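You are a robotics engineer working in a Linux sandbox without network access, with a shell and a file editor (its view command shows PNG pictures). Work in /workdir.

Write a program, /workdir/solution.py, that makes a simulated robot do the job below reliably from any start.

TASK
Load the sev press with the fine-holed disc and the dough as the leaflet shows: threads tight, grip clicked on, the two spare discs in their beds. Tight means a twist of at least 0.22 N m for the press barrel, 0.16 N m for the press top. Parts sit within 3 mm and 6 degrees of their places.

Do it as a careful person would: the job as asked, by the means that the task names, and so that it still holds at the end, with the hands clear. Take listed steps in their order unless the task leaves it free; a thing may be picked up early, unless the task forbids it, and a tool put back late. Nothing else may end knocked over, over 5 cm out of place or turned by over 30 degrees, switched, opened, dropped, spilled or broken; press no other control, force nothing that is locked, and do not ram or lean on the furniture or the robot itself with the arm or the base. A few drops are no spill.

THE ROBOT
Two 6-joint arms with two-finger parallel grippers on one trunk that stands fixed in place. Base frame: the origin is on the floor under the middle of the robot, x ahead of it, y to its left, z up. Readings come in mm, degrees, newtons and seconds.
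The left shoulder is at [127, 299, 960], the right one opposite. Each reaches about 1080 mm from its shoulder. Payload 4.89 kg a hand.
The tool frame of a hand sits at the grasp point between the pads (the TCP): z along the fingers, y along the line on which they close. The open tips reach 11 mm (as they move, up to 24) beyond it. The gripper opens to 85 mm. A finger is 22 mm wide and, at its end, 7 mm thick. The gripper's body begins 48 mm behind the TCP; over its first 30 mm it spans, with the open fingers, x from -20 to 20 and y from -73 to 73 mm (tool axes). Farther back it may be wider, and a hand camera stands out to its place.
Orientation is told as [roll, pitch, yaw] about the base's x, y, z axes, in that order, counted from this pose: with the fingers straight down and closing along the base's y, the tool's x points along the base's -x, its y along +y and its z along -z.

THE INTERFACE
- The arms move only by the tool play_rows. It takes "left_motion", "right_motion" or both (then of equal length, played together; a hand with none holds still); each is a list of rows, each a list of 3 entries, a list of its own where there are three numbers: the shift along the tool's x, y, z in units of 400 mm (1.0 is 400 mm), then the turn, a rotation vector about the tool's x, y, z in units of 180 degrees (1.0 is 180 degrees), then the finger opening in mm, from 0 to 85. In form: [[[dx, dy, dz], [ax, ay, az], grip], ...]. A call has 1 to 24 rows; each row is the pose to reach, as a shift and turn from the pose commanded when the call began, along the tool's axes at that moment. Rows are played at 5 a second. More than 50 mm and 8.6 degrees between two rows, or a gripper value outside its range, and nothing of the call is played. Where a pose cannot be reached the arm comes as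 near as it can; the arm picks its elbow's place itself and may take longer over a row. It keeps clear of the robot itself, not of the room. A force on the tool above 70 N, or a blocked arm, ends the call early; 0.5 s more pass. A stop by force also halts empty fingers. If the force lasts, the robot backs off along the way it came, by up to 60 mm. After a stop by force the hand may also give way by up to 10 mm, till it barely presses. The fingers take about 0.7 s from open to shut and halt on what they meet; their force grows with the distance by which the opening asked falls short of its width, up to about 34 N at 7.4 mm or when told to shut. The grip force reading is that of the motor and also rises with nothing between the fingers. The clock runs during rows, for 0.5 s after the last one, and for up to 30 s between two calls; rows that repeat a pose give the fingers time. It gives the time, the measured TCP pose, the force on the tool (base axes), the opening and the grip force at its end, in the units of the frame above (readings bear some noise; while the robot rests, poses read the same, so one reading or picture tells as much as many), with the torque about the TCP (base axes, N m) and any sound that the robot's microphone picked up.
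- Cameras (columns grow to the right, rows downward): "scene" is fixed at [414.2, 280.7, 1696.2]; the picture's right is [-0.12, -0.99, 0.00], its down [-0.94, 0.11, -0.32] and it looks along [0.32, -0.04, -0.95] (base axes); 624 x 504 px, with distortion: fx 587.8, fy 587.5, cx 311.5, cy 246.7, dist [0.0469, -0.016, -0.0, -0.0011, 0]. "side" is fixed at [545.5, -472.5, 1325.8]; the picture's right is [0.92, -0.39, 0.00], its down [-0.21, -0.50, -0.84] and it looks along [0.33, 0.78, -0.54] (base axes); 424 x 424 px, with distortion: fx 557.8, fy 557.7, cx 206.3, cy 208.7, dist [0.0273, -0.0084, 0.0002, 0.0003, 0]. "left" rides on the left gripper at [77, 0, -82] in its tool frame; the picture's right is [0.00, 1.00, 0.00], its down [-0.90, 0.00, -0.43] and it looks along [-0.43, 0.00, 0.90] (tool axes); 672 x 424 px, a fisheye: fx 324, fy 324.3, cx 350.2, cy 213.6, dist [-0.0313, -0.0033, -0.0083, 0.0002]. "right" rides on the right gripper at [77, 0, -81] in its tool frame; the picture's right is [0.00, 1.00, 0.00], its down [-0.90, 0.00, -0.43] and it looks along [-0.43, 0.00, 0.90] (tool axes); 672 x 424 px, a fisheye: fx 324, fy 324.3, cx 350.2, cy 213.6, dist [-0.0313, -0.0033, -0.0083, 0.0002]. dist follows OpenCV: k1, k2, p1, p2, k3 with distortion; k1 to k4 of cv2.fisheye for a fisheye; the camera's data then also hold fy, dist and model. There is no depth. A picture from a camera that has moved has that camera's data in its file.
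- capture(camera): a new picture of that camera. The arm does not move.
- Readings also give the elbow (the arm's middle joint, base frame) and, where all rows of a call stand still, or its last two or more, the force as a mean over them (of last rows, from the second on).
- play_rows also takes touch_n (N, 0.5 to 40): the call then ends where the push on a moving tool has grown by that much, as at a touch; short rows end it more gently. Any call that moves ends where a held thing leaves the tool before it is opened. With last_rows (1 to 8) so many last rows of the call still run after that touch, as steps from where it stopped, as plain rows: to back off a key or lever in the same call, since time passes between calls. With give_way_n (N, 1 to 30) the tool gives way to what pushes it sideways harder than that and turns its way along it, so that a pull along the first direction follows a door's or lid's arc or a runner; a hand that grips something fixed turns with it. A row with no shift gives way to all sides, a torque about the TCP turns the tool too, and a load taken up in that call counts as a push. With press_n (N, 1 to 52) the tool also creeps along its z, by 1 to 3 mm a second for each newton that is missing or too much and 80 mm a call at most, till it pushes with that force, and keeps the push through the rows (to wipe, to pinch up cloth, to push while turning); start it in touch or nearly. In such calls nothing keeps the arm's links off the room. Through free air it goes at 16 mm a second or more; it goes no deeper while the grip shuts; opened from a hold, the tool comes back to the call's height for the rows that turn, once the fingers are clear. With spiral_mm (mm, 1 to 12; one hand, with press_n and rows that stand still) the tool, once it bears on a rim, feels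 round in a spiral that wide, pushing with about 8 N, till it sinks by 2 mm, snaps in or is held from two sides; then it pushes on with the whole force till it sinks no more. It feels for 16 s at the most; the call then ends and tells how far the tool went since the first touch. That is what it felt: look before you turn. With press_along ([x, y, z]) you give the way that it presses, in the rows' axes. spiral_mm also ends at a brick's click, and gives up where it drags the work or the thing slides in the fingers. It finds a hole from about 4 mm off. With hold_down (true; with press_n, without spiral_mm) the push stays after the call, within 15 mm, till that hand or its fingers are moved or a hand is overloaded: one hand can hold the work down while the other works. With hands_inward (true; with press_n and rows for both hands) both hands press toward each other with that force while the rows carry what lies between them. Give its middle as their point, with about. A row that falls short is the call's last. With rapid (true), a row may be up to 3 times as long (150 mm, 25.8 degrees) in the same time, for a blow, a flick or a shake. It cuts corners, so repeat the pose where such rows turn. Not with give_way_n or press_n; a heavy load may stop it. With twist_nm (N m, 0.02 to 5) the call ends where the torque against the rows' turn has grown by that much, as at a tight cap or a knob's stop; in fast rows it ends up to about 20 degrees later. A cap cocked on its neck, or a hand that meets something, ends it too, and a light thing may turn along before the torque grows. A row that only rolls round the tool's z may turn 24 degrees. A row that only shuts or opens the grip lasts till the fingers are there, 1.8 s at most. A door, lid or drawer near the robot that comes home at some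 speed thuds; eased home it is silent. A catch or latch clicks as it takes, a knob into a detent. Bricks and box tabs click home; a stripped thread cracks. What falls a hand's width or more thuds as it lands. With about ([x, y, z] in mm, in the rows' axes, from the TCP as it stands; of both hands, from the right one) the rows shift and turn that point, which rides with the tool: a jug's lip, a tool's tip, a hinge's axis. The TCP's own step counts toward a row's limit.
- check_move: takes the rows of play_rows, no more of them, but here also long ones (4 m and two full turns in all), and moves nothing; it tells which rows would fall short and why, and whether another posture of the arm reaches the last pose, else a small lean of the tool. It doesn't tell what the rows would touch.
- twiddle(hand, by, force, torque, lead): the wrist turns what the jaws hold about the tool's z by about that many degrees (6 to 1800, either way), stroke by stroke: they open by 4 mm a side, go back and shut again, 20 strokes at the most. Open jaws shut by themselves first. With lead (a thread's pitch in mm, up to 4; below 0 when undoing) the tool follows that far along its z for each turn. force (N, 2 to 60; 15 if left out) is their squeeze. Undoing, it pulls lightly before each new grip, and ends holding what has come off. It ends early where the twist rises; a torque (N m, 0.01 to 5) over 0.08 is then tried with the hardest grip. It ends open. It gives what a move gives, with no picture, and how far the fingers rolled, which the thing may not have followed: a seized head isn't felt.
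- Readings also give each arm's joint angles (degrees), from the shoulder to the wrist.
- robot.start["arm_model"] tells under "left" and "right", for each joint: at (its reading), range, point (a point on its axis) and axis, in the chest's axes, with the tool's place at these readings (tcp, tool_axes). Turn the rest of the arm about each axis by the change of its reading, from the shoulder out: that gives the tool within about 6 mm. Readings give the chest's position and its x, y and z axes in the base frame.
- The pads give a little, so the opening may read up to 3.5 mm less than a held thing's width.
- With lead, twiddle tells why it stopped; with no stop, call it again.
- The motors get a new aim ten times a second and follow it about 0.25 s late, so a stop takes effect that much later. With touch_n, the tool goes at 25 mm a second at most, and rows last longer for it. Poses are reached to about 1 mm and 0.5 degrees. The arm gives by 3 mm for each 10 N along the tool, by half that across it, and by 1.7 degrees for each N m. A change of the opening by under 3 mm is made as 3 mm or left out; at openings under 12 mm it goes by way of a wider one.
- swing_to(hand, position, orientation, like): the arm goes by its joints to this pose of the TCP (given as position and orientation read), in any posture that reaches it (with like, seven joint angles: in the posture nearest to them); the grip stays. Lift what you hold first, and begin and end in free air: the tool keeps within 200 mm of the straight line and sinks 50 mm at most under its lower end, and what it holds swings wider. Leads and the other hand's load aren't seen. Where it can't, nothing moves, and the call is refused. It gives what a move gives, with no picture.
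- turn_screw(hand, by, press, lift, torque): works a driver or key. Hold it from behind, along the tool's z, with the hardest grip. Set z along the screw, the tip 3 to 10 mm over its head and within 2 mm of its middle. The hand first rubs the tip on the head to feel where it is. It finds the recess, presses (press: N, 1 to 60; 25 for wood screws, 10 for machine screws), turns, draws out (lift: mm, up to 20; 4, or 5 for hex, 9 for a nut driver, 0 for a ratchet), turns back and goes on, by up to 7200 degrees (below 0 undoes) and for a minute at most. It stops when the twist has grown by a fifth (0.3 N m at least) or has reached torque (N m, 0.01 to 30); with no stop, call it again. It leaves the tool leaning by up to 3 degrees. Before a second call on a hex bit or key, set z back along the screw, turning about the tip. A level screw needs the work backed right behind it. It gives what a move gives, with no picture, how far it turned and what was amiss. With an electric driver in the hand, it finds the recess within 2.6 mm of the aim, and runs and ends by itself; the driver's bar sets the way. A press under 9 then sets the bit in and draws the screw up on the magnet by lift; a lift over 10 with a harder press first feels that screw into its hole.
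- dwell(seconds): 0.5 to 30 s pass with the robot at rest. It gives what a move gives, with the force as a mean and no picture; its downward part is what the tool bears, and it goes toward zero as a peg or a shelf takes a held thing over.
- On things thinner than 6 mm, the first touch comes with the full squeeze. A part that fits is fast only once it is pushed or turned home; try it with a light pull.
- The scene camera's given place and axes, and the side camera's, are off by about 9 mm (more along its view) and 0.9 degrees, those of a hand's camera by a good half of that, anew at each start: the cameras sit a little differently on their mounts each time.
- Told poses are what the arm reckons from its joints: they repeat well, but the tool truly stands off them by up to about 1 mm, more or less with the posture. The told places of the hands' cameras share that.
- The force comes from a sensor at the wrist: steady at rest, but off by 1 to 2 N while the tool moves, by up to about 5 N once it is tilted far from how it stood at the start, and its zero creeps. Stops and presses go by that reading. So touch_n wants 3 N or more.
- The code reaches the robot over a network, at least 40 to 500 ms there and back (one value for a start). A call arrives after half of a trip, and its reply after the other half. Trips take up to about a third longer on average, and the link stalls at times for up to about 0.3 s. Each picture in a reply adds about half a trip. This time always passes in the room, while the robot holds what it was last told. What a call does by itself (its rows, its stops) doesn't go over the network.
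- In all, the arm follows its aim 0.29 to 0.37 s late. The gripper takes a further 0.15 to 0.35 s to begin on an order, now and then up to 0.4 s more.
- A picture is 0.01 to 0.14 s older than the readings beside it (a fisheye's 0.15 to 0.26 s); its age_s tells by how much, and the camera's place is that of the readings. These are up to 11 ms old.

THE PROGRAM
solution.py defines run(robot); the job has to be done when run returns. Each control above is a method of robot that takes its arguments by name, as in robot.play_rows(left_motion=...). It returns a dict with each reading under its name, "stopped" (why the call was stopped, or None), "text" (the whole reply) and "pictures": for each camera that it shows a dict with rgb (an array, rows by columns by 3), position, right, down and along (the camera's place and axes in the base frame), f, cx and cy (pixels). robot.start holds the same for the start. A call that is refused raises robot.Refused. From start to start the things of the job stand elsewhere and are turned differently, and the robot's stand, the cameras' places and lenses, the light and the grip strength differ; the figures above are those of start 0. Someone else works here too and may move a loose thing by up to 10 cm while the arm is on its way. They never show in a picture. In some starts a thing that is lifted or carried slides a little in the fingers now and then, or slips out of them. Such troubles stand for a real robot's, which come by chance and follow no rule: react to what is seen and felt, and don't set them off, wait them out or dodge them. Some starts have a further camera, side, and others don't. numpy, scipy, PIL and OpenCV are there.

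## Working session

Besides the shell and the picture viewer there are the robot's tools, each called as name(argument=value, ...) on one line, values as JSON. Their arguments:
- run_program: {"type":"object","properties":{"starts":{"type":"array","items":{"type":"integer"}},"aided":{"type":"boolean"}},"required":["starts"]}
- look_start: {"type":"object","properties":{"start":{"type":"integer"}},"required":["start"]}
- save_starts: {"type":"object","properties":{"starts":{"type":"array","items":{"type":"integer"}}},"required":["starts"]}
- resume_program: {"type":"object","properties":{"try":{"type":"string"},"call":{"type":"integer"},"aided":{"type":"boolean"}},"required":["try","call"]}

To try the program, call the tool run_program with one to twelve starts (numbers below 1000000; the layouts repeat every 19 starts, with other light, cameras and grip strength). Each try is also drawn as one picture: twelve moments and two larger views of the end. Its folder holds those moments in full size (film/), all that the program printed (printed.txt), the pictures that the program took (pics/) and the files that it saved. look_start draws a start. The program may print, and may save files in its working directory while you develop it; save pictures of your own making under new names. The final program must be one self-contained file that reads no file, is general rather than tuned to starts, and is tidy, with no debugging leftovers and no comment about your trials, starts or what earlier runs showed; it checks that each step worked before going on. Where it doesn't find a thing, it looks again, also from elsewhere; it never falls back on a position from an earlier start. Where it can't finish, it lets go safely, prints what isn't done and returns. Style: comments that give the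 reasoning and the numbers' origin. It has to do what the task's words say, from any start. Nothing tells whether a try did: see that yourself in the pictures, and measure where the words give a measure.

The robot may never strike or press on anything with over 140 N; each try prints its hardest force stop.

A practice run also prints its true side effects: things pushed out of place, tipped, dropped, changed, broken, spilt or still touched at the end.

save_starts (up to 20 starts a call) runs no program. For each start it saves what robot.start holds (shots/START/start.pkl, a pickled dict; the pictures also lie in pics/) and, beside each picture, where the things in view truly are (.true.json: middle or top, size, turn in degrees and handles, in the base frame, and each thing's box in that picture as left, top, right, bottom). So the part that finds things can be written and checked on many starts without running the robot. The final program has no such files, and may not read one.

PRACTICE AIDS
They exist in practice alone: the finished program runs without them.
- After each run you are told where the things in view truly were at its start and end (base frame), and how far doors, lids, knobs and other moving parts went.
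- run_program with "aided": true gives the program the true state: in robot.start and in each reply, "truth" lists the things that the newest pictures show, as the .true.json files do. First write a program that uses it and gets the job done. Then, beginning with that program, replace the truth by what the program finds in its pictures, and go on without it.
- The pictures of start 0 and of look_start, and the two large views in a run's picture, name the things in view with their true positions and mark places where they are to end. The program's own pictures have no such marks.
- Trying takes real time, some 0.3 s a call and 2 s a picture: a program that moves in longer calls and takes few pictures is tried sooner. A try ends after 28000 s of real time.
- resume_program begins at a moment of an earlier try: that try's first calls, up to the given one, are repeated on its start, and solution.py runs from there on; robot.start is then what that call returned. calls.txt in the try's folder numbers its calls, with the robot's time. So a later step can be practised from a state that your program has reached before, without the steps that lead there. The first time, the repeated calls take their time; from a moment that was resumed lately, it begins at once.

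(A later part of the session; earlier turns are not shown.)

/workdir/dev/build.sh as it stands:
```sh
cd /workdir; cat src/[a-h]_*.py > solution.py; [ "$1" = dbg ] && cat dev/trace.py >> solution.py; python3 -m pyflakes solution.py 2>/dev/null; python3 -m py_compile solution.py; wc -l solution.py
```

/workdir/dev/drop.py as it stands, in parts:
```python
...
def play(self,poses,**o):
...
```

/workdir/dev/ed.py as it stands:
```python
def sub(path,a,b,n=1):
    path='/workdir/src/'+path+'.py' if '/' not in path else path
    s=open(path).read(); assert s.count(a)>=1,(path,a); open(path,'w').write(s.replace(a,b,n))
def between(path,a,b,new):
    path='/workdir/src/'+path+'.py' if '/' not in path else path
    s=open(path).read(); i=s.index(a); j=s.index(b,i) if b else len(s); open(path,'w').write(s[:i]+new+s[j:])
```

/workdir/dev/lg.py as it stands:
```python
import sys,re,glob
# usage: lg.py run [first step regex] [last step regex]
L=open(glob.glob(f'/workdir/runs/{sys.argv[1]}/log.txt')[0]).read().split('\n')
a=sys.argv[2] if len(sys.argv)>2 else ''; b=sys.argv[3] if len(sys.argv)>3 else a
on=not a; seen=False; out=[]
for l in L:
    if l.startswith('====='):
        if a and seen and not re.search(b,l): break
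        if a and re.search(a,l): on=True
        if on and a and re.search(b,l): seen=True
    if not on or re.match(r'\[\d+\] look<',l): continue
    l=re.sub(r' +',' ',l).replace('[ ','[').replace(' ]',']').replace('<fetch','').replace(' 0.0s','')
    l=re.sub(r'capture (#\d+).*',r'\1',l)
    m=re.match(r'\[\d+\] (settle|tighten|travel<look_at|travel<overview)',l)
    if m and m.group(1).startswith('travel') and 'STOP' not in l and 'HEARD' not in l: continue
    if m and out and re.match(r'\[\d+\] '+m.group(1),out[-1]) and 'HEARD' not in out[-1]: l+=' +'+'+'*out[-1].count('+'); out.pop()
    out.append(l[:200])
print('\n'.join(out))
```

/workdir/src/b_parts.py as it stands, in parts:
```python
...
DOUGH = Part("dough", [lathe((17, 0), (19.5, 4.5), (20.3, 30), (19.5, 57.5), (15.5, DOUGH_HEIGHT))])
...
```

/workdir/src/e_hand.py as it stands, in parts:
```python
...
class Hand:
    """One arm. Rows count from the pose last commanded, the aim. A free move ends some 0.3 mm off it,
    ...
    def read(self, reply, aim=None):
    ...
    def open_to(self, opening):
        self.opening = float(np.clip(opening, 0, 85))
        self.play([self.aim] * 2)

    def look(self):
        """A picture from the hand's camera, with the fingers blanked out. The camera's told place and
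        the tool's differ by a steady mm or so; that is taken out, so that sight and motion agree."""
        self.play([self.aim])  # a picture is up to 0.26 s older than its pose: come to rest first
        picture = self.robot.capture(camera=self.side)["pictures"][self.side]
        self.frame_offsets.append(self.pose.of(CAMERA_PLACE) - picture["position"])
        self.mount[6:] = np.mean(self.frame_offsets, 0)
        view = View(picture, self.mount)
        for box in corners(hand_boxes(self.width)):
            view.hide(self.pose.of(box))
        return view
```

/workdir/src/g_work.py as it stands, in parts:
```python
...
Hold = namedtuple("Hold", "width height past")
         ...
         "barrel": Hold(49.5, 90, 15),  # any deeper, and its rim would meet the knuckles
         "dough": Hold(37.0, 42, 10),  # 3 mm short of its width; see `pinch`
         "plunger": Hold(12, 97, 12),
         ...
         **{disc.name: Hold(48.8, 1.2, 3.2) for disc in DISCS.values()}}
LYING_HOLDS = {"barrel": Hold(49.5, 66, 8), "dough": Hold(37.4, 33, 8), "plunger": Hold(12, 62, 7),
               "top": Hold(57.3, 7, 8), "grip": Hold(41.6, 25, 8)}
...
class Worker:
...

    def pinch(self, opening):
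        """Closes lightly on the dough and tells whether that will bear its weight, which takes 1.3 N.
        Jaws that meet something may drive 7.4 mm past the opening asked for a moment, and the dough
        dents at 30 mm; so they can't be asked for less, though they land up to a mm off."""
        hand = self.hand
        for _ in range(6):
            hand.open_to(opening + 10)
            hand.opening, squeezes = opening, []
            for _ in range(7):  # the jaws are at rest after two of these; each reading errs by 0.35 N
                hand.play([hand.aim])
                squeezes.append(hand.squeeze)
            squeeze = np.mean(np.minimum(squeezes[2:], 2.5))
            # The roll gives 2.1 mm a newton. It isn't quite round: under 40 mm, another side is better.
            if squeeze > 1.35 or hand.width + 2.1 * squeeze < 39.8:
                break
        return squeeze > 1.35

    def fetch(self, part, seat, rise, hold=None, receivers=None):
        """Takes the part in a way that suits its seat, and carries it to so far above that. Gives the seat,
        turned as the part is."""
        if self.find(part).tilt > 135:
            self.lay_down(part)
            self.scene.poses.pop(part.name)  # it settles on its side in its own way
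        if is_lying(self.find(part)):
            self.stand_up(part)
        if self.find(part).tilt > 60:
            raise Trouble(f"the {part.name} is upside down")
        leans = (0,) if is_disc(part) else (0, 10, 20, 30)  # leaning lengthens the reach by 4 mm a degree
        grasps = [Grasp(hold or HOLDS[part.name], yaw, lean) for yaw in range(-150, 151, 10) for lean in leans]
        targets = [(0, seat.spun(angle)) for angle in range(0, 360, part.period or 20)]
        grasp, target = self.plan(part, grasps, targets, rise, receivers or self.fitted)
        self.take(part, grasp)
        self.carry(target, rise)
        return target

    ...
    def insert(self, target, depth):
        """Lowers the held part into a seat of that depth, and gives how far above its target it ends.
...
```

```bash
cd /workdir && cat runs/066*/out.txt
```

```text
35.5 (3.0) 36.7 36.7 mean 1.93 
35.5 (3.0) 36.5 36.5 mean 2.14 
35.5 (3.7) 36.5 36.5 mean 1.77 
35.5 (3.0) 35.9 35.9 mean 2.16 
35.5 (3.8) 35.6 35.6 mean 2.00 
35.5 (3.1) 36.5 36.5 mean 1.66 
35.5 (4.2) 35.9 35.9 mean 1.43 
35.5 (3.6) 35.6 35.6 mean 1.89 
35.5 (3.0) 35.9 35.9 mean 1.69 
35.5 (3.7) 35.6 35.6 mean 1.74 
35.5 (3.0) 35.9 35.9 mean 1.41 
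35.5 (3.4) 35.9 35.9 mean 1.34 
35.5 (3.0) 36.5 36.5 mean 1.34 
35.5 (3.4) 35.6 35.6 mean 0.89 
35.5 (3.0) 35.9 35.9 mean 0.91 
35.5 (3.0) 36.5 36.5 mean 0.87 
34.5 (3.0) 34.8 34.8 mean 1.99 
34.5 (3.0) 35.6 35.6 mean 1.97 
34.5 (3.0) 35.1 35.1 mean 2.03 
34.5 (3.4) 35.1 35.1 mean 1.77 
34.5 (3.1) 34.8 34.8 mean 2.07 
34.5 (3.8) 34.8 34.8 mean 2.39 
34.5 (3.1) 35.6 35.1 mean 1.63 
34.5 (3.2) 35.1 35.1 mean 2.10 
34.5 (3.2) 35.1 35.1 mean 1.56 
34.5 (3.4) 35.1 35.1 mean 1.61 
34.5 (3.0) 35.1 35.1 mean 2.14 
34.5 (3.2) 35.1 35.1 mean 1.73 
34.5 (3.2) 35.1 35.1 mean 1.80 
34.5 (3.0) 34.8 34.8 mean 2.00 
34.5 (3.0) 35.6 35.6 mean 1.83 
34.5 (3.0) 35.1 35.1 mean 2.10 
```

```bash
cd /workdir
cat dev/ed.py; python3 - <<'E'
import sys; sys.path.insert(0,'dev')
from ed import *
sub('e_hand','''    def look(self):
''','''    def ease_shut(self, opening):
        """Closes on something soft. Jaws that stall under a steady order press on with 20 N, so the
        order wavers, by less than the jaws act on, till they are at rest."""
        self.opening = opening
        rows = self.rows([self.aim] * 9)
        for row in rows[1::2]:
            row[2] += 1.2
        self.read(self.robot.play_rows(**{f"{self.side}_motion": rows}), self.aim)

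    def look(self):
''')
sub('g_work','''"dough": Hold(37.0, 42, 10),  # 3 mm short of its width; see `pinch`''','''"dough": Hold(34.3, 42, 10),  # it gives 2 mm a newton: this makes 2 to 4 N, and 7 would dent it''')
sub('g_work','"dough": Hold(37.4, 33, 8)','"dough": Hold(34.3, 33, 8)')
between('g_work','    def pinch(self, opening):','    def fetch(self','''    def pinch(self, opening):
        """Closes lightly on the dough and tells whether that will bear its weight, which takes 1.3 N."""
        hand, squeezes = self.hand, []
        hand.open_to(opening + 13)  # just clear of it, so that the jaws come slowly
        hand.ease_shut(opening)
        for _ in range(4):  # each reading errs by 0.35 N
            hand.play([hand.aim])
            squeezes.append(hand.squeeze)
        return np.mean(squeezes) > 1.3

''')
E
sed -n '/def pinch/,/def fetch/p' src/g_work.py; sh dev/build.sh dbg
```

```text
def sub(path,a,b,n=1):
    path='/workdir/src/'+path+'.py' if '/' not in path else path
    s=open(path).read(); assert s.count(a)>=1,(path,a); open(path,'w').write(s.replace(a,b,n))
def between(path,a,b,new):
    path='/workdir/src/'+path+'.py' if '/' not in path else path
    s=open(path).read(); i=s.index(a); j=s.index(b,i) if b else len(s); open(path,'w').write(s[:i]+new+s[j:])
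    def pinch(self, opening):
        """Closes lightly on the dough and tells whether that will bear its weight, which takes 1.3 N."""
        hand, squeezes = self.hand, []
        hand.open_to(opening + 13)  # just clear of it, so that the jaws come slowly
        hand.ease_shut(opening)
        for _ in range(4):  # each reading errs by 0.35 N
            hand.play([hand.aim])
            squeezes.append(hand.squeeze)
        return np.mean(squeezes) > 1.3

    def fetch(self, part, seat, rise, hold=None, receivers=None):
1789 solution.py
```

run_program(starts=[39,49,56,41], aided=true)

```text
start 39: the program ran to its end; ended at 1090 s after 561 calls; force stops 0; side effects: none; picture: runs/067_start39/film.png
truly, at the start (base frame, mm): sev press stand middle [831.0, 295.0, 754.0], turned -91.0 degrees; six-sided ring middle [684.0, 351.0, 749.0], turned -124.0 degrees; fine-holed disc middle [694.0, 161.0, 761.0], turned -90.0 degrees; potato dough roll middle [763.0, 103.0, 770.0], turned 13.0 degrees; plunger middle [928.0, 373.0, 795.0], turned -52.0 degrees; star disc middle [694.0, 83.0, 761.0], turned -90.0 degrees; slotted disc middle [694.0, 239.0, 761.0], turned -90.0 degrees; press barrel middle [788.0, 496.0, 765.0], turned -9.0 degrees; press top middle [896.0, 483.0, 753.0], turned 111.0 degrees; wooden palm grip middle [615.0, 108.0, 759.0], turned 126.0 degrees; disc board middle [694.0, 161.0, 750.0], turned -90.0 degrees; folded blue t-shirt middle [825.0, -128.0, 771.0], turned -89.0 degrees; folded blue t-shirt middle [823.0, -125.0, 750.0], turned -91.0 degrees; steel saucer middle [857.0, 100.0, 745.0], turned 180.0 degrees
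truly, at the end (base frame, mm): sev press stand middle [831.0, 296.0, 754.0], turned -91.0 degrees; six-sided ring middle [832.0, 356.0, 770.0], turned -155.0 degrees; fine-holed disc middle [833.0, 356.0, 766.0], turned -94.0 degrees; potato dough roll middle [832.0, 356.0, 797.0], turned 17.0 degrees; plunger middle [833.0, 357.0, 882.0], turned -31.0 degrees; star disc middle [831.0, 288.0, 765.0], turned -91.0 degrees; slotted disc middle [829.0, 226.0, 765.0], turned -91.0 degrees; press barrel middle [832.0, 356.0, 820.0], turned 173.0 degrees; press top middle [832.0, 356.0, 874.0], turned 126.0 degrees; wooden palm grip middle [833.0, 357.0, 943.0], turned 135.0 degrees; disc board middle [694.0, 161.0, 750.0], turned -90.0 degrees
The sev press is loaded.

start 49: the program ran to its end; ended at 1101 s after 538 calls; force stops 0; side effects: none; picture: runs/067_start49/film.png
truly, at the start (base frame, mm): sev press stand middle [899.0, 276.0, 754.0], turned -127.0 degrees; six-sided ring middle [745.0, 352.0, 749.0], turned -93.0 degrees; fine-holed disc middle [723.0, 180.0, 761.0], turned -98.0 degrees; potato dough roll middle [808.0, 20.0, 770.0], turned -14.0 degrees; plunger middle [920.0, 452.0, 795.0], turned 167.0 degrees; star disc middle [712.0, 103.0, 761.0], turned -98.0 degrees; slotted disc middle [734.0, 257.0, 761.0], turned -98.0 degrees; press barrel middle [691.0, 444.0, 765.0], turned -51.0 degrees; press top middle [797.0, 451.0, 753.0], turned 145.0 degrees; wooden palm grip middle [815.0, 91.0, 759.0], turned 34.0 degrees; disc board middle [723.0, 180.0, 750.0], turned -98.0 degrees; folded blue t-shirt middle [875.0, -178.0, 771.0], turned -89.0 degrees; folded blue t-shirt middle [873.0, -175.0, 750.0], turned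 -91.0 degrees; steel saucer middle [907.0, 50.0, 745.0], turned 180.0 degrees
truly, at the end (base frame, mm): sev press stand middle [901.0, 281.0, 754.0], turned -124.0 degrees; six-sided ring middle [935.0, 331.0, 770.0], turned -68.0 degrees; fine-holed disc middle [936.0, 331.0, 766.0], turned -116.0 degrees; potato dough roll middle [936.0, 332.0, 797.0], turned -79.0 degrees; plunger middle [936.0, 331.0, 882.0], turned 158.0 degrees; star disc middle [898.0, 275.0, 765.0], turned -124.0 degrees; slotted disc middle [863.0, 224.0, 765.0], turned -126.0 degrees; press barrel middle [935.0, 331.0, 820.0], turned 154.0 degrees; press top middle [935.0, 331.0, 874.0], turned 136.0 degrees; wooden palm grip middle [936.0, 331.0, 943.0], turned 30.0 degrees; disc board middle [723.0, 180.0, 750.0], turned -98.0 degrees
The sev press is loaded.

start 56: the program ran to its end; ended at 978 s after 505 calls; force stops 0; side effects: none; picture: runs/067_start56/film.png
truly, at the start (base frame, mm): sev press stand middle [891.0, 242.0, 754.0], turned -95.0 degrees; six-sided ring middle [1006.0, 395.0, 749.0], turned 57.0 degrees; fine-holed disc middle [774.0, 147.0, 761.0], turned -83.0 degrees; potato dough roll middle [886.0, 78.0, 770.0], turned 82.0 degrees; plunger middle [997.0, 236.0, 795.0], turned -174.0 degrees; star disc middle [783.0, 70.0, 761.0], turned -83.0 degrees; slotted disc middle [764.0, 225.0, 761.0], turned -83.0 degrees; press barrel middle [828.0, 482.0, 765.0], turned -50.0 degrees; press top middle [783.0, 366.0, 753.0], turned -104.0 degrees; wooden palm grip middle [859.0, -8.0, 759.0], turned -72.0 degrees; disc board middle [774.0, 147.0, 750.0], turned -83.0 degrees
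truly, at the end (base frame, mm): sev press stand middle [891.0, 242.0, 754.0], turned -95.0 degrees; six-sided ring middle [896.0, 302.0, 770.0], turned 81.0 degrees; fine-holed disc middle [897.0, 303.0, 766.0], turned -78.0 degrees; potato dough roll middle [896.0, 302.0, 797.0], turned 47.0 degrees; plunger middle [896.0, 303.0, 882.0], turned -174.0 degrees; star disc middle [891.0, 235.0, 765.0], turned -95.0 degrees; slotted disc middle [886.0, 173.0, 765.0], turned -95.0 degrees; press barrel middle [896.0, 302.0, 820.0], turned 172.0 degrees; press top middle [896.0, 302.0, 874.0], turned -103.0 degrees; wooden palm grip middle [896.0, 303.0, 943.0], turned -6.0 degrees; disc board middle [774.0, 147.0, 750.0], turned -83.0 degrees
The sev press is loaded.

start 41: the program ran to its end; ended at 1051 s after 531 calls; force stops 0; side effects: none; picture: runs/067_start41/film.png
truly, at the start (base frame, mm): sev press stand middle [834.0, 268.0, 754.0], turned 123.0 degrees; six-sided ring middle [661.0, 348.0, 749.0], turned -37.0 degrees; fine-holed disc middle [692.0, 185.0, 761.0], turned -90.0 degrees; potato dough roll middle [622.0, 165.0, 770.0], turned 66.0 degrees; plunger middle [909.0, 440.0, 795.0], turned 72.0 degrees; star disc middle [692.0, 107.0, 761.0], turned -90.0 degrees; slotted disc middle [692.0, 263.0, 761.0], turned -90.0 degrees; press barrel middle [716.0, 480.0, 765.0], turned -107.0 degrees; press top middle [836.0, 464.0, 753.0], turned -92.0 degrees; wooden palm grip middle [739.0, -2.0, 759.0], turned 75.0 degrees; disc board middle [692.0, 185.0, 750.0], turned -90.0 degrees; folded blue t-shirt middle [825.0, -178.0, 771.0], turned -89.0 degrees; steel saucer middle [857.0, 50.0, 745.0], turned 180.0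 degrees; folded blue t-shirt middle [823.0, -175.0, 750.0], turned -91.0 degrees
truly, at the end (base frame, mm): sev press stand middle [834.0, 268.0, 754.0], turned 123.0 degrees; six-sided ring middle [867.0, 217.0, 770.0], turned -1.0 degrees; fine-holed disc middle [866.0, 217.0, 766.0], turned -101.0 degrees; potato dough roll middle [866.0, 218.0, 797.0], turned 78.0 degrees; plunger middle [866.0, 217.0, 883.0], turned 70.0 degrees; star disc middle [831.0, 276.0, 765.0], turned -118.0 degrees; slotted disc middle [796.0, 325.0, 765.0], turned -57.0 degrees; press barrel middle [867.0, 217.0, 820.0], turned 169.0 degrees; press top middle [867.0, 217.0, 874.0], turned -150.0 degrees; wooden palm grip middle [866.0, 216.0, 943.0], turned 78.0 degrees; disc board middle [692.0, 185.0, 750.0], turned -90.0 degrees
The sev press is loaded.
```

```bash
cd /workdir && cp -r src old/src4
python3 dev/ev.py 067_start39 067_start49 067_start56 067_start41; grep -h -B6 "> pinch" runs/067*/log.txt | grep -o " w [0-9. ]*\|> pinch.*" | tr '\n' ' '; grep -h "push_stand \[" runs/067*/log.txt | grep '>' 
```

```text
# 067_start39
==  barrel into the ring t=251
  160 ! the hand did not arrive (stopped in row 8 (left hand): the h
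  164 TRUE press barrel [802, 496, 765] 80.0 90 [739, 791]
  188 > look_closely barrel [801.8 496.3 764.6] -> (0.94 <[853.6 486.6 764.6] y169.9 t90.0>) 11.2s
  225 SLID top [0. 0.2 4.1] [-0. 0.7 0.]
  239 SLID barrel [-0.8 -0. -1.6] [0. -0. -0.]
==  plunger into the barrel t=676
  372 ! the hand did not arrive (stopped in row 5 (left hand): the h
  400 > look_closely plunger [929.7 373.3 794.9] -> (0.89 <[929.1 373. 739.9] y-60.0 t0.0>) 13.5s
# 067_start49
==  barrel into the ring t=243
  193 SLID barrel [-0.7 0. -2.2] [0. 0. -0.]
# 067_start56
# 067_start41
==  barrel into the ring t=243
  148 SLID barrel [0. -0.3 -2.7] [-0. 0. -0.]
==  top over the rod t=604
  317 ! the hand did not arrive (stopped in row 17 (left hand): the 
  321 TRUE press top [854, 363, 768] -128.0 39 [736, 801]
  345 > look_closely top [844.9 384.2 965.5] -> (0.84 <[846.8 358.6 757.4] y30.8 t38.9>) 9.2s
  428 ! the top has slipped out
  432 TRUE press top [866, 217, 880] -144.0 0 [867, 893]
 w 47.2 0.0    w 35.3 3.0    w 35.3 3.7    w 35.3 3.0    w 35.3 3.9    w 35.3 3.1   > pinch  34.30 -> True 0.0s  w 47.2 0.1    w 35.2 3.0    w 35.2 3.0    w 35.2 2.7    w 35.2 2.2    w 35.2 3.1   > pinch  34.30 -> True 0.0s  w 47.1 0.0    w 34.5 3.5    w 34.5 3.8    w 34.5 3.8    w 34.5 3.6    w 34.5 3.9   > pinch  34.30 -> True 0.0s  w 47.2 0.1    w 35.1 2.3    w 35.1 2.0    w 35.1 2.6    w 35.1 2.2    w 35.1 2.1   > pinch  34.30 -> True 0.0s 
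```

View /workdir/runs/067_start49/film.png

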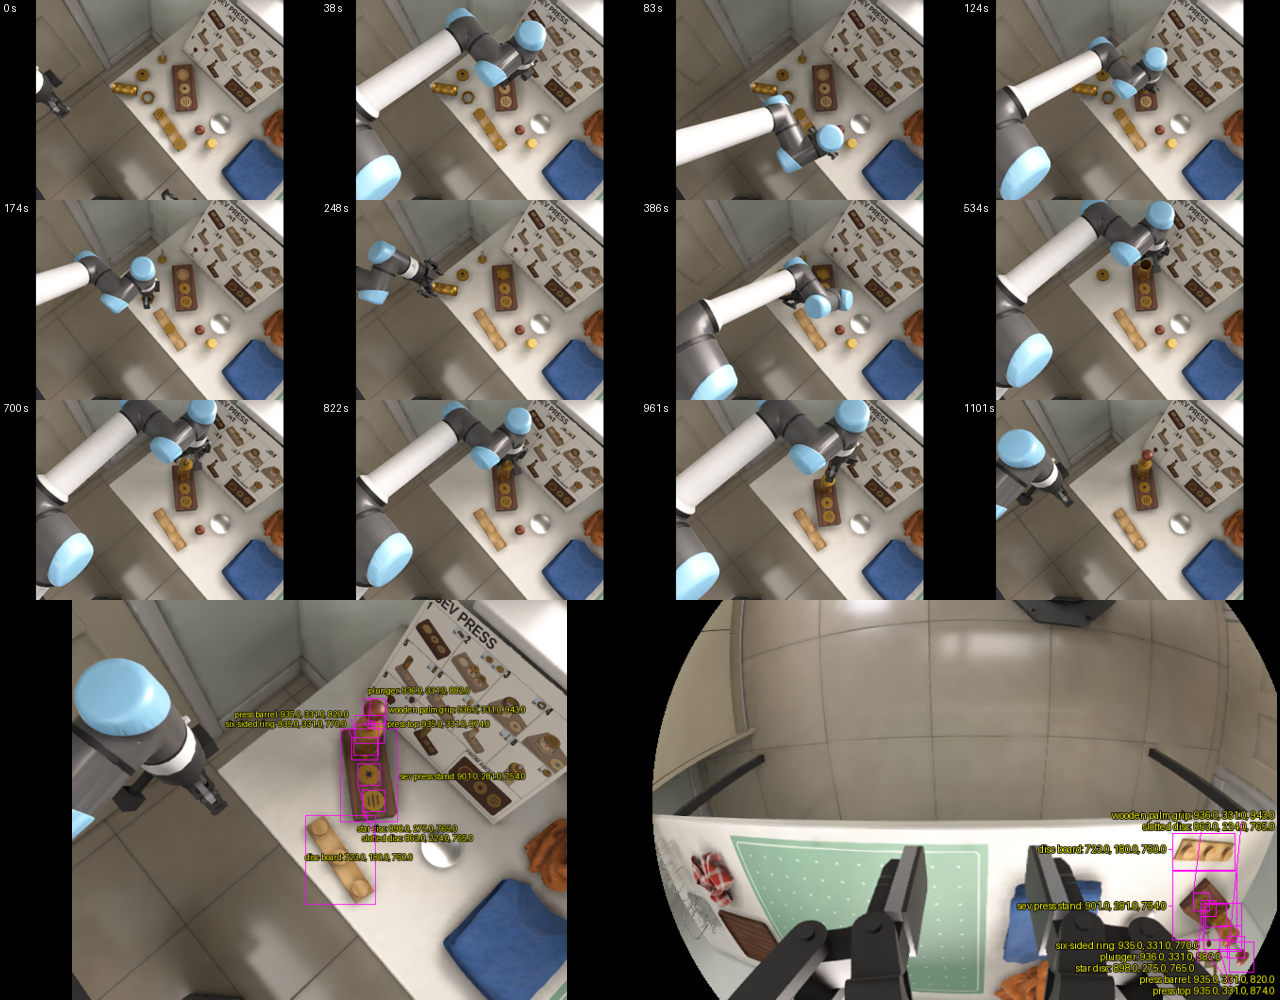

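run_program(starts=[38,40,42,43,44,45,46,47], aided=true)

```text
start 38: the program ran to its end; ended at 998 s after 475 calls; force stops 0; side effects: none; picture: runs/068_start38/film.png
truly, at the start (base frame, mm): sev press stand middle [847.0, 229.0, 754.0], turned -110.0 degrees; six-sided ring middle [711.0, 439.0, 749.0], turned 24.0 degrees; fine-holed disc middle [660.0, 249.0, 761.0], turned -98.0 degrees; potato dough roll middle [967.0, -14.0, 770.0], turned -101.0 degrees; plunger middle [907.0, 434.0, 795.0], turned 168.0 degrees; star disc middle [649.0, 172.0, 761.0], turned -98.0 degrees; slotted disc middle [671.0, 327.0, 761.0], turned -98.0 degrees; press barrel middle [627.0, 462.0, 765.0], turned -13.0 degrees; press top middle [811.0, 424.0, 753.0], turned 51.0 degrees; wooden palm grip middle [703.0, 8.0, 759.0], turned -36.0 degrees; disc board middle [660.0, 249.0, 750.0], turned -98.0 degrees; steel saucer middle [857.0, 50.0, 745.0], turned 180.0 degrees; folded blue t-shirt middle [825.0, -178.0, 771.0], turned -89.0 degrees
truly, at the end (base frame, mm): sev press stand middle [848.0, 229.0, 754.0], turned -110.0 degrees; six-sided ring middle [869.0, 286.0, 770.0], turned 66.0 degrees; fine-holed disc middle [869.0, 285.0, 766.0], turned -83.0 degrees; potato dough roll middle [869.0, 286.0, 797.0], turned -82.0 degrees; plunger middle [870.0, 286.0, 882.0], turned 178.0 degrees; star disc middle [844.0, 223.0, 765.0], turned -110.0 degrees; slotted disc middle [824.0, 164.0, 765.0], turned -112.0 degrees; press barrel middle [869.0, 286.0, 820.0], turned -24.0 degrees; press top middle [869.0, 286.0, 874.0], turned 61.0 degrees; wooden palm grip middle [870.0, 286.0, 943.0], turned -26.0 degrees; disc board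 middle [660.0, 249.0, 750.0], turned -98.0 degrees
The sev press is loaded.

start 40: the program ran to its end; ended at 698 s after 315 calls; force stops 0; side effects: sev dough broken; picture: runs/068_start40/film.png
truly, at the start (base frame, mm): sev press stand middle [831.0, 284.0, 754.0], turned -73.0 degrees; six-sided ring middle [693.0, 368.0, 749.0], turned 1.0 degrees; fine-holed disc middle [693.0, 203.0, 761.0], turned -79.0 degrees; potato dough roll middle [891.0, 128.0, 770.0], turned -94.0 degrees; plunger middle [872.0, 476.0, 795.0], turned 61.0 degrees; star disc middle [708.0, 127.0, 761.0], turned -79.0 degrees; slotted disc middle [678.0, 280.0, 761.0], turned -79.0 degrees; press barrel middle [668.0, 486.0, 765.0], turned 109.0 degrees; press top middle [783.0, 461.0, 753.0], turned -30.0 degrees; wooden palm grip middle [717.0, -7.0, 759.0], turned -122.0 degrees
truly, at the end (base frame, mm): sev press stand middle [832.0, 284.0, 754.0], turned -73.0 degrees; six-sided ring middle [813.0, 342.0, 770.0], turned 43.0 degrees; fine-holed disc middle [813.0, 341.0, 766.0], turned -86.0 degrees; potato dough roll middle [814.0, 342.0, 797.0], turned -69.0 degrees; plunger middle [872.0, 476.0, 795.0], turned 61.0 degrees; star disc middle [833.0, 278.0, 765.0], turned -73.0 degrees; slotted disc middle [852.0, 217.0, 765.0], turned -72.0 degrees; press barrel middle [813.0, 342.0, 820.0], turned 177.0 degrees; press top middle [784.0, 460.0, 753.0], turned -31.0 degrees; wooden palm grip middle [717.0, -7.0, 759.0], turned -122.0 degrees; disc board middle [693.0, 203.0, 750.0], turned -79.0 degrees
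Not done: dough into the barrel; plunger into the

start 42: the program ran to its end; ended at 1037 s after 476 calls; force stops 0; side effects: none; picture: runs/068_start42/film.png
truly, at the start (base frame, mm): sev press stand middle [853.0, 237.0, 754.0], turned -120.0 degrees; six-sided ring middle [648.0, 324.0, 749.0], turned 63.0 degrees; fine-holed disc middle [672.0, 158.0, 761.0], turned -74.0 degrees; potato dough roll middle [930.0, 70.0, 770.0], turned -12.0 degrees; plunger middle [941.0, 478.0, 795.0], turned -158.0 degrees; star disc middle [694.0, 83.0, 761.0], turned -74.0 degrees; slotted disc middle [650.0, 233.0, 761.0], turned -74.0 degrees; press barrel middle [647.0, 455.0, 765.0], turned -133.0 degrees; press top middle [763.0, 449.0, 753.0], turned 0.0 degrees; wooden palm grip middle [744.0, -22.0, 759.0], turned 95.0 degrees; disc board middle [672.0, 158.0, 750.0], turned -74.0 degrees; folded blue t-shirt middle [825.0, -178.0, 771.0], turned -89.0 degrees; folded blue t-shirt middle [823.0, -175.0, 750.0], turned -91.0 degrees; steel saucer middle [857.0, 50.0, 745.0], turned 180.0 degrees
truly, at the end (base frame, mm): sev press stand middle [853.0, 237.0, 754.0], turned -120.0 degrees; six-sided ring middle [884.0, 290.0, 770.0], turned 116.0 degrees; fine-holed disc middle [883.0, 289.0, 766.0], turned -86.0 degrees; potato dough roll middle [883.0, 291.0, 797.0], turned -2.0 degrees; plunger middle [884.0, 291.0, 882.0], turned -163.0 degrees; star disc middle [850.0, 231.0, 765.0], turned -61.0 degrees; slotted disc middle [818.0, 178.0, 765.0], turned -118.0 degrees; press barrel middle [884.0, 290.0, 820.0], turned 20.0 degrees; press top middle [884.0, 290.0, 874.0], turned -4.0 degrees; wooden palm grip middle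 [884.0, 291.0, 943.0], turned 167.0 degrees; disc board middle [672.0, 158.0, 750.0], turned -74.0 degrees
The sev press is loaded.

start 43: the program ran to its end; ended at 1199 s after 606 calls; force stops 0; side effects: none; picture: runs/068_start43/film.png
truly, at the start (base frame, mm): sev press stand middle [864.0, 233.0, 754.0], turned -100.0 degrees; six-sided ring middle [727.0, 374.0, 749.0], turned -38.0 degrees; fine-holed disc middle [750.0, 190.0, 761.0], turned -90.0 degrees; potato dough roll middle [972.0, 155.0, 770.0], turned 102.0 degrees; plunger middle [925.0, 431.0, 795.0], turned 21.0 degrees; star disc middle [749.0, 112.0, 761.0], turned -90.0 degrees; slotted disc middle [750.0, 268.0, 761.0], turned -90.0 degrees; press barrel middle [723.0, 462.0, 792.0], turned 166.0 degrees; press top middle [820.0, 403.0, 753.0], turned 97.0 degrees; wooden palm grip middle [812.0, 41.0, 759.0], turned -86.0 degrees; folded blue t-shirt middle [875.0, -178.0, 771.0], turned -89.0 degrees; folded blue t-shirt middle [873.0, -175.0, 750.0], turned -91.0 degrees; disc board middle [750.0, 190.0, 750.0], turned -90.0 degrees
truly, at the end (base frame, mm): sev press stand middle [864.0, 233.0, 754.0], turned -100.0 degrees; six-sided ring middle [875.0, 293.0, 770.0], turned -104.0 degrees; fine-holed disc middle [874.0, 293.0, 766.0], turned -107.0 degrees; potato dough roll middle [875.0, 295.0, 797.0], turned 97.0 degrees; plunger middle [875.0, 293.0, 882.0], turned 15.0 degrees; star disc middle [863.0, 226.0, 765.0], turned -100.0 degrees; slotted disc middle [852.0, 165.0, 765.0], turned -101.0 degrees; press barrel middle [875.0, 293.0, 820.0], turned -41.0 degrees; press top middle [875.0, 293.0, 874.0], turned 124.0 degrees;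 wooden palm grip middle [875.0, 293.0, 943.0], turned -19.0 degrees; disc board middle [749.0, 188.0, 750.0], turned -90.0 degrees
The sev press is loaded.

start 44: the program ran to its end; ended at 1149 s after 519 calls; force stops 0; side effects: none; picture: runs/068_start44/film.png
truly, at the start (base frame, mm): sev press stand middle [869.0, 241.0, 754.0], turned -80.0 degrees; six-sided ring middle [672.0, 367.0, 749.0], turned -24.0 degrees; fine-holed disc middle [715.0, 207.0, 761.0], turned -81.0 degrees; potato dough roll middle [754.0, 4.0, 770.0], turned -106.0 degrees; plunger middle [930.0, 456.0, 795.0], turned 13.0 degrees; star disc middle [728.0, 130.0, 761.0], turned -81.0 degrees; slotted disc middle [703.0, 284.0, 761.0], turned -81.0 degrees; press barrel middle [655.0, 460.0, 765.0], turned 173.0 degrees; press top middle [812.0, 439.0, 753.0], turned -141.0 degrees; wooden palm grip middle [683.0, 13.0, 759.0], turned -83.0 degrees; disc board middle [715.0, 207.0, 750.0], turned -81.0 degrees; steel saucer middle [857.0, 50.0, 745.0], turned 180.0 degrees; folded blue t-shirt middle [825.0, -178.0, 771.0], turned -89.0 degrees
truly, at the end (base frame, mm): sev press stand middle [869.0, 241.0, 754.0], turned -81.0 degrees; six-sided ring middle [859.0, 301.0, 770.0], turned -85.0 degrees; fine-holed disc middle [858.0, 300.0, 766.0], turned -97.0 degrees; potato dough roll middle [859.0, 301.0, 797.0], turned -111.0 degrees; plunger middle [860.0, 302.0, 882.0], turned 8.0 degrees; star disc middle [870.0, 233.0, 765.0], turned -81.0 degrees; slotted disc middle [880.0, 172.0, 765.0], turned -80.0 degrees; press barrel middle [859.0, 301.0, 820.0], turned -83.0 degrees; press top middle [859.0, 301.0, 874.0], turned -149.0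 degrees; wooden palm grip middle [860.0, 302.0, 943.0], turned -84.0 degrees; disc board middle [715.0, 207.0, 750.0], turned -81.0 degrees
The sev press is loaded.

start 45: the program ran to its end; ended at 1707 s after 878 calls; force stops 0; side effects: sev knob on the floor; picture: runs/068_start45/film.png
truly, at the start (base frame, mm): sev press stand middle [894.0, 318.0, 754.0], turned 93.0 degrees; six-sided ring middle [741.0, 500.0, 749.0], turned 25.0 degrees; fine-holed disc middle [698.0, 235.0, 761.0], turned -87.0 degrees; potato dough roll middle [625.0, 247.0, 770.0], turned -2.0 degrees; plunger middle [901.0, 485.0, 795.0], turned 129.0 degrees; star disc middle [702.0, 157.0, 761.0], turned -87.0 degrees; slotted disc middle [694.0, 313.0, 761.0], turned -87.0 degrees; press barrel middle [622.0, 520.0, 765.0], turned -98.0 degrees; press top middle [715.0, 402.0, 753.0], turned -132.0 degrees; wooden palm grip middle [674.0, 68.0, 759.0], turned -28.0 degrees
truly, at the end (base frame, mm): sev press stand middle [895.0, 319.0, 754.0], turned 93.0 degrees; six-sided ring middle [898.0, 258.0, 770.0], turned 29.0 degrees; fine-holed disc middle [897.0, 257.0, 766.0], turned -109.0 degrees; potato dough roll middle [897.0, 257.0, 797.0], turned 0.0 degrees; plunger middle [898.0, 258.0, 881.0], turned 119.0 degrees; star disc middle [896.0, 326.0, 765.0], turned -88.0 degrees; slotted disc middle [892.0, 387.0, 765.0], turned -86.0 degrees; press barrel middle [898.0, 258.0, 820.0], turned -22.0 degrees; press top middle [898.0, 258.0, 874.0], turned -173.0 degrees; wooden palm grip middle [652.0, -27.0, 19.0], turned -41.0 degrees; disc board middle [698.0, 235.0, 750.0], turned -87.0 degrees
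Not done: grip onto the rod; grip clicked on; stan

start 46: the program ran to its end; ended at 1103 s after 458 calls; force stops 0; side effects: none; picture: runs/068_start46/film.png
truly, at the start (base frame, mm): sev press stand middle [812.0, 225.0, 754.0], turned -100.0 degrees; six-sided ring middle [716.0, 443.0, 749.0], turned 10.0 degrees; fine-holed disc middle [689.0, 214.0, 761.0], turned -80.0 degrees; potato dough roll middle [756.0, 44.0, 770.0], turned 19.0 degrees; plunger middle [917.0, 411.0, 795.0], turned 60.0 degrees; star disc middle [702.0, 137.0, 761.0], turned -80.0 degrees; slotted disc middle [675.0, 290.0, 761.0], turned -80.0 degrees; press barrel middle [930.0, 260.0, 765.0], turned 70.0 degrees; press top middle [810.0, 409.0, 753.0], turned -175.0 degrees; wooden palm grip middle [658.0, -6.0, 759.0], turned -165.0 degrees; disc board middle [689.0, 214.0, 750.0], turned -80.0 degrees; steel saucer middle [857.0, 50.0, 745.0], turned 180.0 degrees; folded blue t-shirt middle [825.0, -178.0, 771.0], turned -89.0 degrees; folded blue t-shirt middle [823.0, -175.0, 750.0], turned -91.0 degrees
truly, at the end (base frame, mm): sev press stand middle [812.0, 225.0, 754.0], turned -100.0 degrees; six-sided ring middle [823.0, 285.0, 770.0], turned 16.0 degrees; fine-holed disc middle [823.0, 286.0, 766.0], turned -94.0 degrees; potato dough roll middle [824.0, 285.0, 797.0], turned 18.0 degrees; plunger middle [823.0, 285.0, 882.0], turned 57.0 degrees; star disc middle [811.0, 218.0, 765.0], turned -100.0 degrees; slotted disc middle [801.0, 158.0, 765.0], turned -100.0 degrees; press barrel middle [823.0, 285.0, 820.0], turned 110.0 degrees; press top middle [823.0, 285.0, 874.0], turned -178.0 degrees; wooden palm grip middle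 [823.0, 285.0, 943.0], turned -165.0 degrees; disc board middle [689.0, 214.0, 750.0], turned -80.0 degrees
The sev press is loaded.

start 47: the program ran to its end; ended at 1202 s after 495 calls; force stops 0; side effects: none; picture: runs/068_start47/film.png
truly, at the start (base frame, mm): sev press stand middle [808.0, 229.0, 754.0], turned -94.0 degrees; six-sided ring middle [680.0, 382.0, 749.0], turned -121.0 degrees; fine-holed disc middle [686.0, 145.0, 761.0], turned -101.0 degrees; potato dough roll middle [773.0, 42.0, 770.0], turned -80.0 degrees; plunger middle [896.0, 430.0, 795.0], turned 162.0 degrees; star disc middle [672.0, 69.0, 761.0], turned -101.0 degrees; slotted disc middle [701.0, 222.0, 761.0], turned -101.0 degrees; press barrel middle [702.0, 482.0, 765.0], turned 166.0 degrees; press top middle [815.0, 424.0, 753.0], turned -80.0 degrees; wooden palm grip middle [907.0, 251.0, 759.0], turned -104.0 degrees; disc board middle [686.0, 145.0, 750.0], turned -101.0 degrees; folded blue t-shirt middle [825.0, -178.0, 771.0], turned -89.0 degrees; folded blue t-shirt middle [823.0, -175.0, 750.0], turned -91.0 degrees; steel saucer middle [857.0, 50.0, 745.0], turned 180.0 degrees
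truly, at the end (base frame, mm): sev press stand middle [808.0, 229.0, 754.0], turned -94.0 degrees; six-sided ring middle [813.0, 289.0, 770.0], turned -158.0 degrees; fine-holed disc middle [812.0, 290.0, 766.0], turned -113.0 degrees; potato dough roll middle [813.0, 290.0, 797.0], turned -69.0 degrees; plunger middle [813.0, 289.0, 882.0], turned 169.0 degrees; star disc middle [807.0, 222.0, 765.0], turned -95.0 degrees; slotted disc middle [804.0, 160.0, 765.0], turned -95.0 degrees; press barrel middle [813.0, 289.0, 820.0], turned -72.0 degrees; press top middle [813.0, 289.0, 874.0], turned -68.0 degrees; wooden palm grip middle [813.0, 289.0, 943.0], turned 112.0 degrees; disc board middle [686.0, 145.0, 750.0], turned -101.0 degrees
The sev press is loaded.
```

```bash
cd /workdir && python3 dev/ev.py $(ls runs | grep ^068)
```

```text
# 068_start38
==  barrel into the ring t=279
  159 SLID barrel [2.6 -0.2 0.5] [-0. -0.2 0.]
  199 SLID barrel [0.1 0.4 -2.7] [-0. -0. -0.]
# 068_start40
==  barrel into the ring t=279
  150 SLID barrel [0.1 0.3 -2.7] [0. -0. -0.]
==  dough into the barrel t=554
  271 ! the dough is not in its place
  292 > look_closely dough [813.8 341.7 873.] -> (0.72 <[760.9 353.3 759.9] y17.3 t90.0>) 3.1s
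  292 ! there is no room to take the dough
  296 ! there is no room to take the dough
  299 ! there is no room to take the dough
  302 ! there is no room to take the dough
  305 ! there is no room to take the dough
  308 ! there is no room to take the dough
  311 ! there is no room to take the dough
  315 ! dough into the barrel; plunger into the barrel; plunger down
# 068_start42
==  star disc into its bed t=84
  48 SLID star disc [3.6 0.1 -1.7] [-0.1 0.5 -0.]
==  ring into the stand t=200
  114 SLID ring [0.2 -0.2 3.8] [0.2 0.2 0.]
==  barrel into the ring t=288
  191 SLID top [0.2 0.2 4.7] [-0. 1.3 0.]
  204 ! the hand did not arrive (stopped in row 6 (left hand): the h
  232 > look_closely barrel [689.4 405.4 791.] -> (0.87 <[689.2 405.4 738.5] y114.4 t0.0>) 9.8s
# 068_start43
==  ring into the stand t=153
  99 ! the hand did not arrive (stopped in row 10 (left hand): the 
  103 TRUE six-sided ring [806, 313, 763] -100.0 33 [740, 786]
  127 > look_closely ring [812.1 324.9 797.6] -> (0.77 <[810.7 311. 754.4] y-164.4 t32.9>) 19.1s
==  barrel into the ring t=309
  207 ! the hand did not arrive (stopped in row 9 (left hand): the h
  211 TRUE press barrel [787, 345, 765] -161.0 90 [730, 799]
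  211 TRUE disc board [749, 188, 750] -90.0 0 [740, 760]
  235 > look_closely barrel [787.2 344.4 764.2] -> (0.90 <[804.2 294.9 764.2] y109.0 t90.0>) 10.0s
  250 ! there is no room to take the barrel
  277 > look_closely barrel [736.1 355.7 764.2] -> (0.92 <[690.6 382. 764.2] y-30.2 t90.0>) 9.1s
==  grip onto the rod t=1040
  531 ! the grip is not where it was
  559 > look_closely grip [812.5 91. 758.5] -> (0.96 <[812.3 91. 739.5] y-119.2 t0.0>) 4.6s
# 068_start44
==  star disc into its bed t=85
  48 SLID star disc [-3. 0.3 -0.6] [1.3 -3.7 0.]
==  barrel into the ring t=268
  149 SLID barrel [0.3 -0.1 -3.1] [0. 0. 0.]
  173 ! the hand did not arrive (stopped in row 10 (left hand): the 
  177 TRUE press top [815, 440, 753] -146.0 0 [740, 766]
  201 > look_closely top [814.2 439.8 751.6] -> (0.95 <[814.1 439.4 738.6] y-178.5 t0.0>) 6.7s
  212 SLID barrel [-0.5 -0.3 -2.1] [0. -0. 0.]
==  top over the rod t=763
  366 ! the hand did not arrive (stopped in row 7 (left hand): the h
  370 TRUE press top [817, 437, 753] -145.0 0 [740, 766]
  395 > look_closely top [815.8 436.3 751.6] -> (0.98 <[815.8 436.2 738.6] y-1.2 t0.0>) 6.5s
# 068_start45
==  ring into the stand t=190
  182 ! the ring does not go in
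==  grip onto the rod t=939
  509 ! the hand did not arrive (stopped in row 10 (left hand): the 
  513 TRUE wooden palm grip [652, -27, 19] -41.0 180 [0, 38]
  539 > look_closely grip [674.8 69. 940.2] -> (0.29 <[687.4 137.4 805.5] y-102.5 t180.0>) 4.6s
  562 > look_closely grip [674.8 69. 940.2] -> (0.23 <[680.6 132.3 767.5] y-29.6 t0.0>) 4.5s
  562 ! the grip is not to be seen
  590 > look_closely grip [674.8 69. 940.2] -> (0.24 <[676. 132.7 780.5] y-25.9 t71.0>) 4.7s
  613 > look_closely grip [674.8 69. 940.2] -> (0.23 <[705.3 136.4 780.5] y-145.4 t71.0>) 4.9s
  613 ! the grip is not to be seen
  641 > look_closely grip [674.8 69. 940.2] -> (0.23 <[687.4 106.8 780.5] y97.1 t71.0>) 4.7s
  664 > look_closely grip [674.8 69. 940.2] -> (0.25 <[691.4 104.7 780.5] y106.2 t71.0>) 4.8s
  664 ! the grip is not to be seen
  693 > look_closely grip [674.8 69. 940.2] -> (0.27 <[675.8 133.5 780.5] y-27.2 t71.0>) 5.0s
  716 > look_closely grip [674.8 69. 940.2] -> (0.21 <[675.5 129.6 780.5] y-17.7 t71.0>) 5.0s
  716 ! the grip is not to be seen
  745 > look_closely grip [674.8 69. 940.2] -> (0.25 <[694.8 140.3 805.5] y-135.1 t180.0>) 5.0s
  768 > look_closely grip [674.8 69. 940.2] -> (0.21 <[688.2 107.4 780.5] y99.4 t71.0>) 4.6s
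  768 ! the grip is not to be seen
  796 > look_closely grip [674.8 69. 940.2] -> (0.21 <[703. 134.7 780.5] y-150.1 t71.0>) 4.8s
  819 > look_closely grip [674.8 69. 940.2] -> (0.22 <[705.3 138.7 780.5] y-139.3 t71.0>) 4.8s
  819 ! the grip is not to be seen
  848 > look_closely grip [674.8 69. 940.2] -> (0.26 <[703.3 134.1 780.5] y-159.3 t71.0>) 4.6s
  871 > look_closely grip [674.8 69. 940.2] -> (0.23 <[675.7 129.7 780.5] y-24.7 t71.0>) 4.5s
  871 ! the grip is not to be seen
  878 ! grip onto the rod; grip clicked on; stand back in its place
# 068_start46
==  barrel into the ring t=295
  193 SLID barrel [-0.5 0.2 -2.3] [0. -0. 0.]
  209 SLID barrel [-2.1 0.4 -1.6] [-0. -1.2 -0.]
# 068_start47
==  barrel into the ring t=291
  148 SLID barrel [0.2 -0.6 -2.4] [-0. 0. 0.]
  191 SLID barrel [-0.5 0.1 -2.1] [0. 0. -0.]
==  plunger into the barrel t=697
  307 ! the hand did not arrive (stopped in row 4 (left hand): the h
  335 > look_closely plunger [895.4 429.3 794.2] -> (0.92 <[895.1 429.4 739.2] y-54.4 t0.0>) 12.1s
```

```bash
cd /workdir
python3 dev/lg.py 068_start40 "dough into" | sed 's/  */ /g' | cut -c1-170 | head -44
```

```text
===== dough into the barrel t=554
 > plan dough [124] [18] 45 [6] -> (G(-30,0,0) <[813.6 341.5 846.4] y7.4 t0.0>) 0.1s
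[248] travel<look_from [890.8 127.4 841.4] [0.2 0.2 -30.4] F [0.3 -0.2 -0.6] T 0.01 w 85.1 0.0 
[250] #38
 > locate [1] dough <[891.4 127.8 739.6] y-0.0 t0.0> -> (<[891.1 128. 739.6] y-0.0 t0.0> 0.91)
[251] take [890.8 127.4 841.4] [0.2 0.2 -29.9] F [0.3 -0.3 -0.3] T 0.0 w 56.0 0.2 
[252] take [890.7 127.4 798.6] [0.2 0.2 -29.9] F [-0.1 -0.3 0.1] T 0.01 w 56.0 0.0 
[253] take [890.7 127.7 794.9] [0.2 0.2 -29.9] F [0. 0.1 -0.5] T 0.0 w 56.0 0.1 
[254] open_to<pinch [890.7 127.8 795.1] [-0.3 0.1 -29.9] F [-0.2 -0.1 -0.5] T 0.01 w 47.2 0.0 
[255] ease_shut<pinch [890.8 127.7 795.] [-0.3 0. -29.9] F [0.4 -0.3 0.5] T 0.0 w 33.9 2.0 
[256] pinch<grip [890.8 127.7 795.] [-0.3 0. -29.9] F [0.6 -0.3 0.4] T 0.0 w 33.9 2.6 
[257] pinch<grip [890.8 127.7 795.] [-0.3 0. -29.9] F [0.6 -0.5 0.3] T 0.0 w 33.9 1.6 
[258] pinch<grip [890.8 127.7 795.] [-0.3 0. -29.9] F [0.3 -0.2 0.6] T 0.0 w 33.9 1.8 
[259] pinch<grip [890.8 127.7 795.] [-0.3 0. -29.9] F [0.4 -0.7 0.4] T 0.0 w 33.9 2.1 
 > pinch 34.30 -> True
[260] lift<take [891. 128.4 806.4] [-0.3 0. -29.9] F [0.3 -0.4 -1.7] T -0.02 w 33.9 1.8 
[261] travel<carry [813.7 341.4 946.4] [-0.2 0.1 7.2] F [0.1 -0.5 -1.2] T -0.01 w 33.9 2.2 
[263] #39
 TRUE potato dough roll [814.0, 342.0, 922.0] -58.0 0 [892.0, 952.0]
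 > locate [1] stand <[832.1 282.3 739.6] y-72.6 t0.0> -> (<[832.2 283.3 739.6] y-72.6 t0.0> 1.00)
[265] settle<insert [813.2 341.7 929.2] [-0.3 -0.1 7.5] F [0.5 -0.4 -0.7] T 0.0 w 33.9 1.8 +
[266] lower_to<insert [813.5 341.7 905.2] [-0.3 -0.1 7.5] F [0.3 -0.4 -1.] T 0.0 w 33.9 1.8 
[267] lower_to<insert [813.7 341.8 898.4] [-0.3 -0.1 7.5] F [-0.1 -0.3 -1.3] T 0.01 w 33.9 2.0 
 > insert <[813.6 341.5 846.5] y7.4 t0.0> 24.94 -> -3.46
[268] open_to<release [813.8 341.8 898.8] [-0.3 -0.1 7.5] F [-0.1 -0.2 -0.5] T -0.01 w 47.7 0.0 
[269] travel<look_from [813.6 418.3 916.6] [-0.1 0.1 89.8] F [0.3 -0.4 -0.6] T 0.02 w 85.1 0.2 
[271] #40
 TRUE potato dough roll [814.0, 342.0, 797.0] -69.0 0 [767.0, 827.0]
 > locate [1] dough's end <[813.6 341.5 766.4] y-72.6 t0.0> 3 -> (<[814.8 343.1 766.4] y-72.6 t0.0> 0.54)
PRINT dough into the barrel: the dough is not in its place
[272] travel<look_from [700.1 400.2 1039.6] [0. 0. 0.2] F [0.6 -0.1 -0.3] T -0.01 w 85.1 0.0 
[274] #41
[275] travel<look_from [700.3 99.5 1038.8] [0. 0. 0.2] F [0.3 -0.1 -0.4] T 0.0 w 85.1 0.1 
[277] #42
[278] travel<look_from [869.9 130.1 1039.4] [0.2 -9.9 0.2] F [0.2 -0.7 -0.8] T 0.01 w 85.1 0.0 
[280] #43
[281] travel<look_from [880.5 400. 1040.] [0.1 -5.2 0.1] F [0.4 -0.6 -0.5] T 0.01 w 85.1 0.1 
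[283] #44
 > locate [4] stand <[832.1 282.3 739.6] y-72.6 t0.0> -> (<[832.2 283.4 739.6] y-72.7 t0.0> 0.99) 0.1s
 > update [4] [4] -> grip 1.00 top 0.98 plunger 0.95 4.2s
 stand <[832.1 282.3 739.6] y-72.6 t0.0>
 grip <[717.2 -7.7 739.6] y-0.0 t0.0>
 plunger <[872.8 476.3 739.6] y-0.0 t0.0>
 leaflet <[983. 112.8 739.6] y-89.9 t0.0>
```

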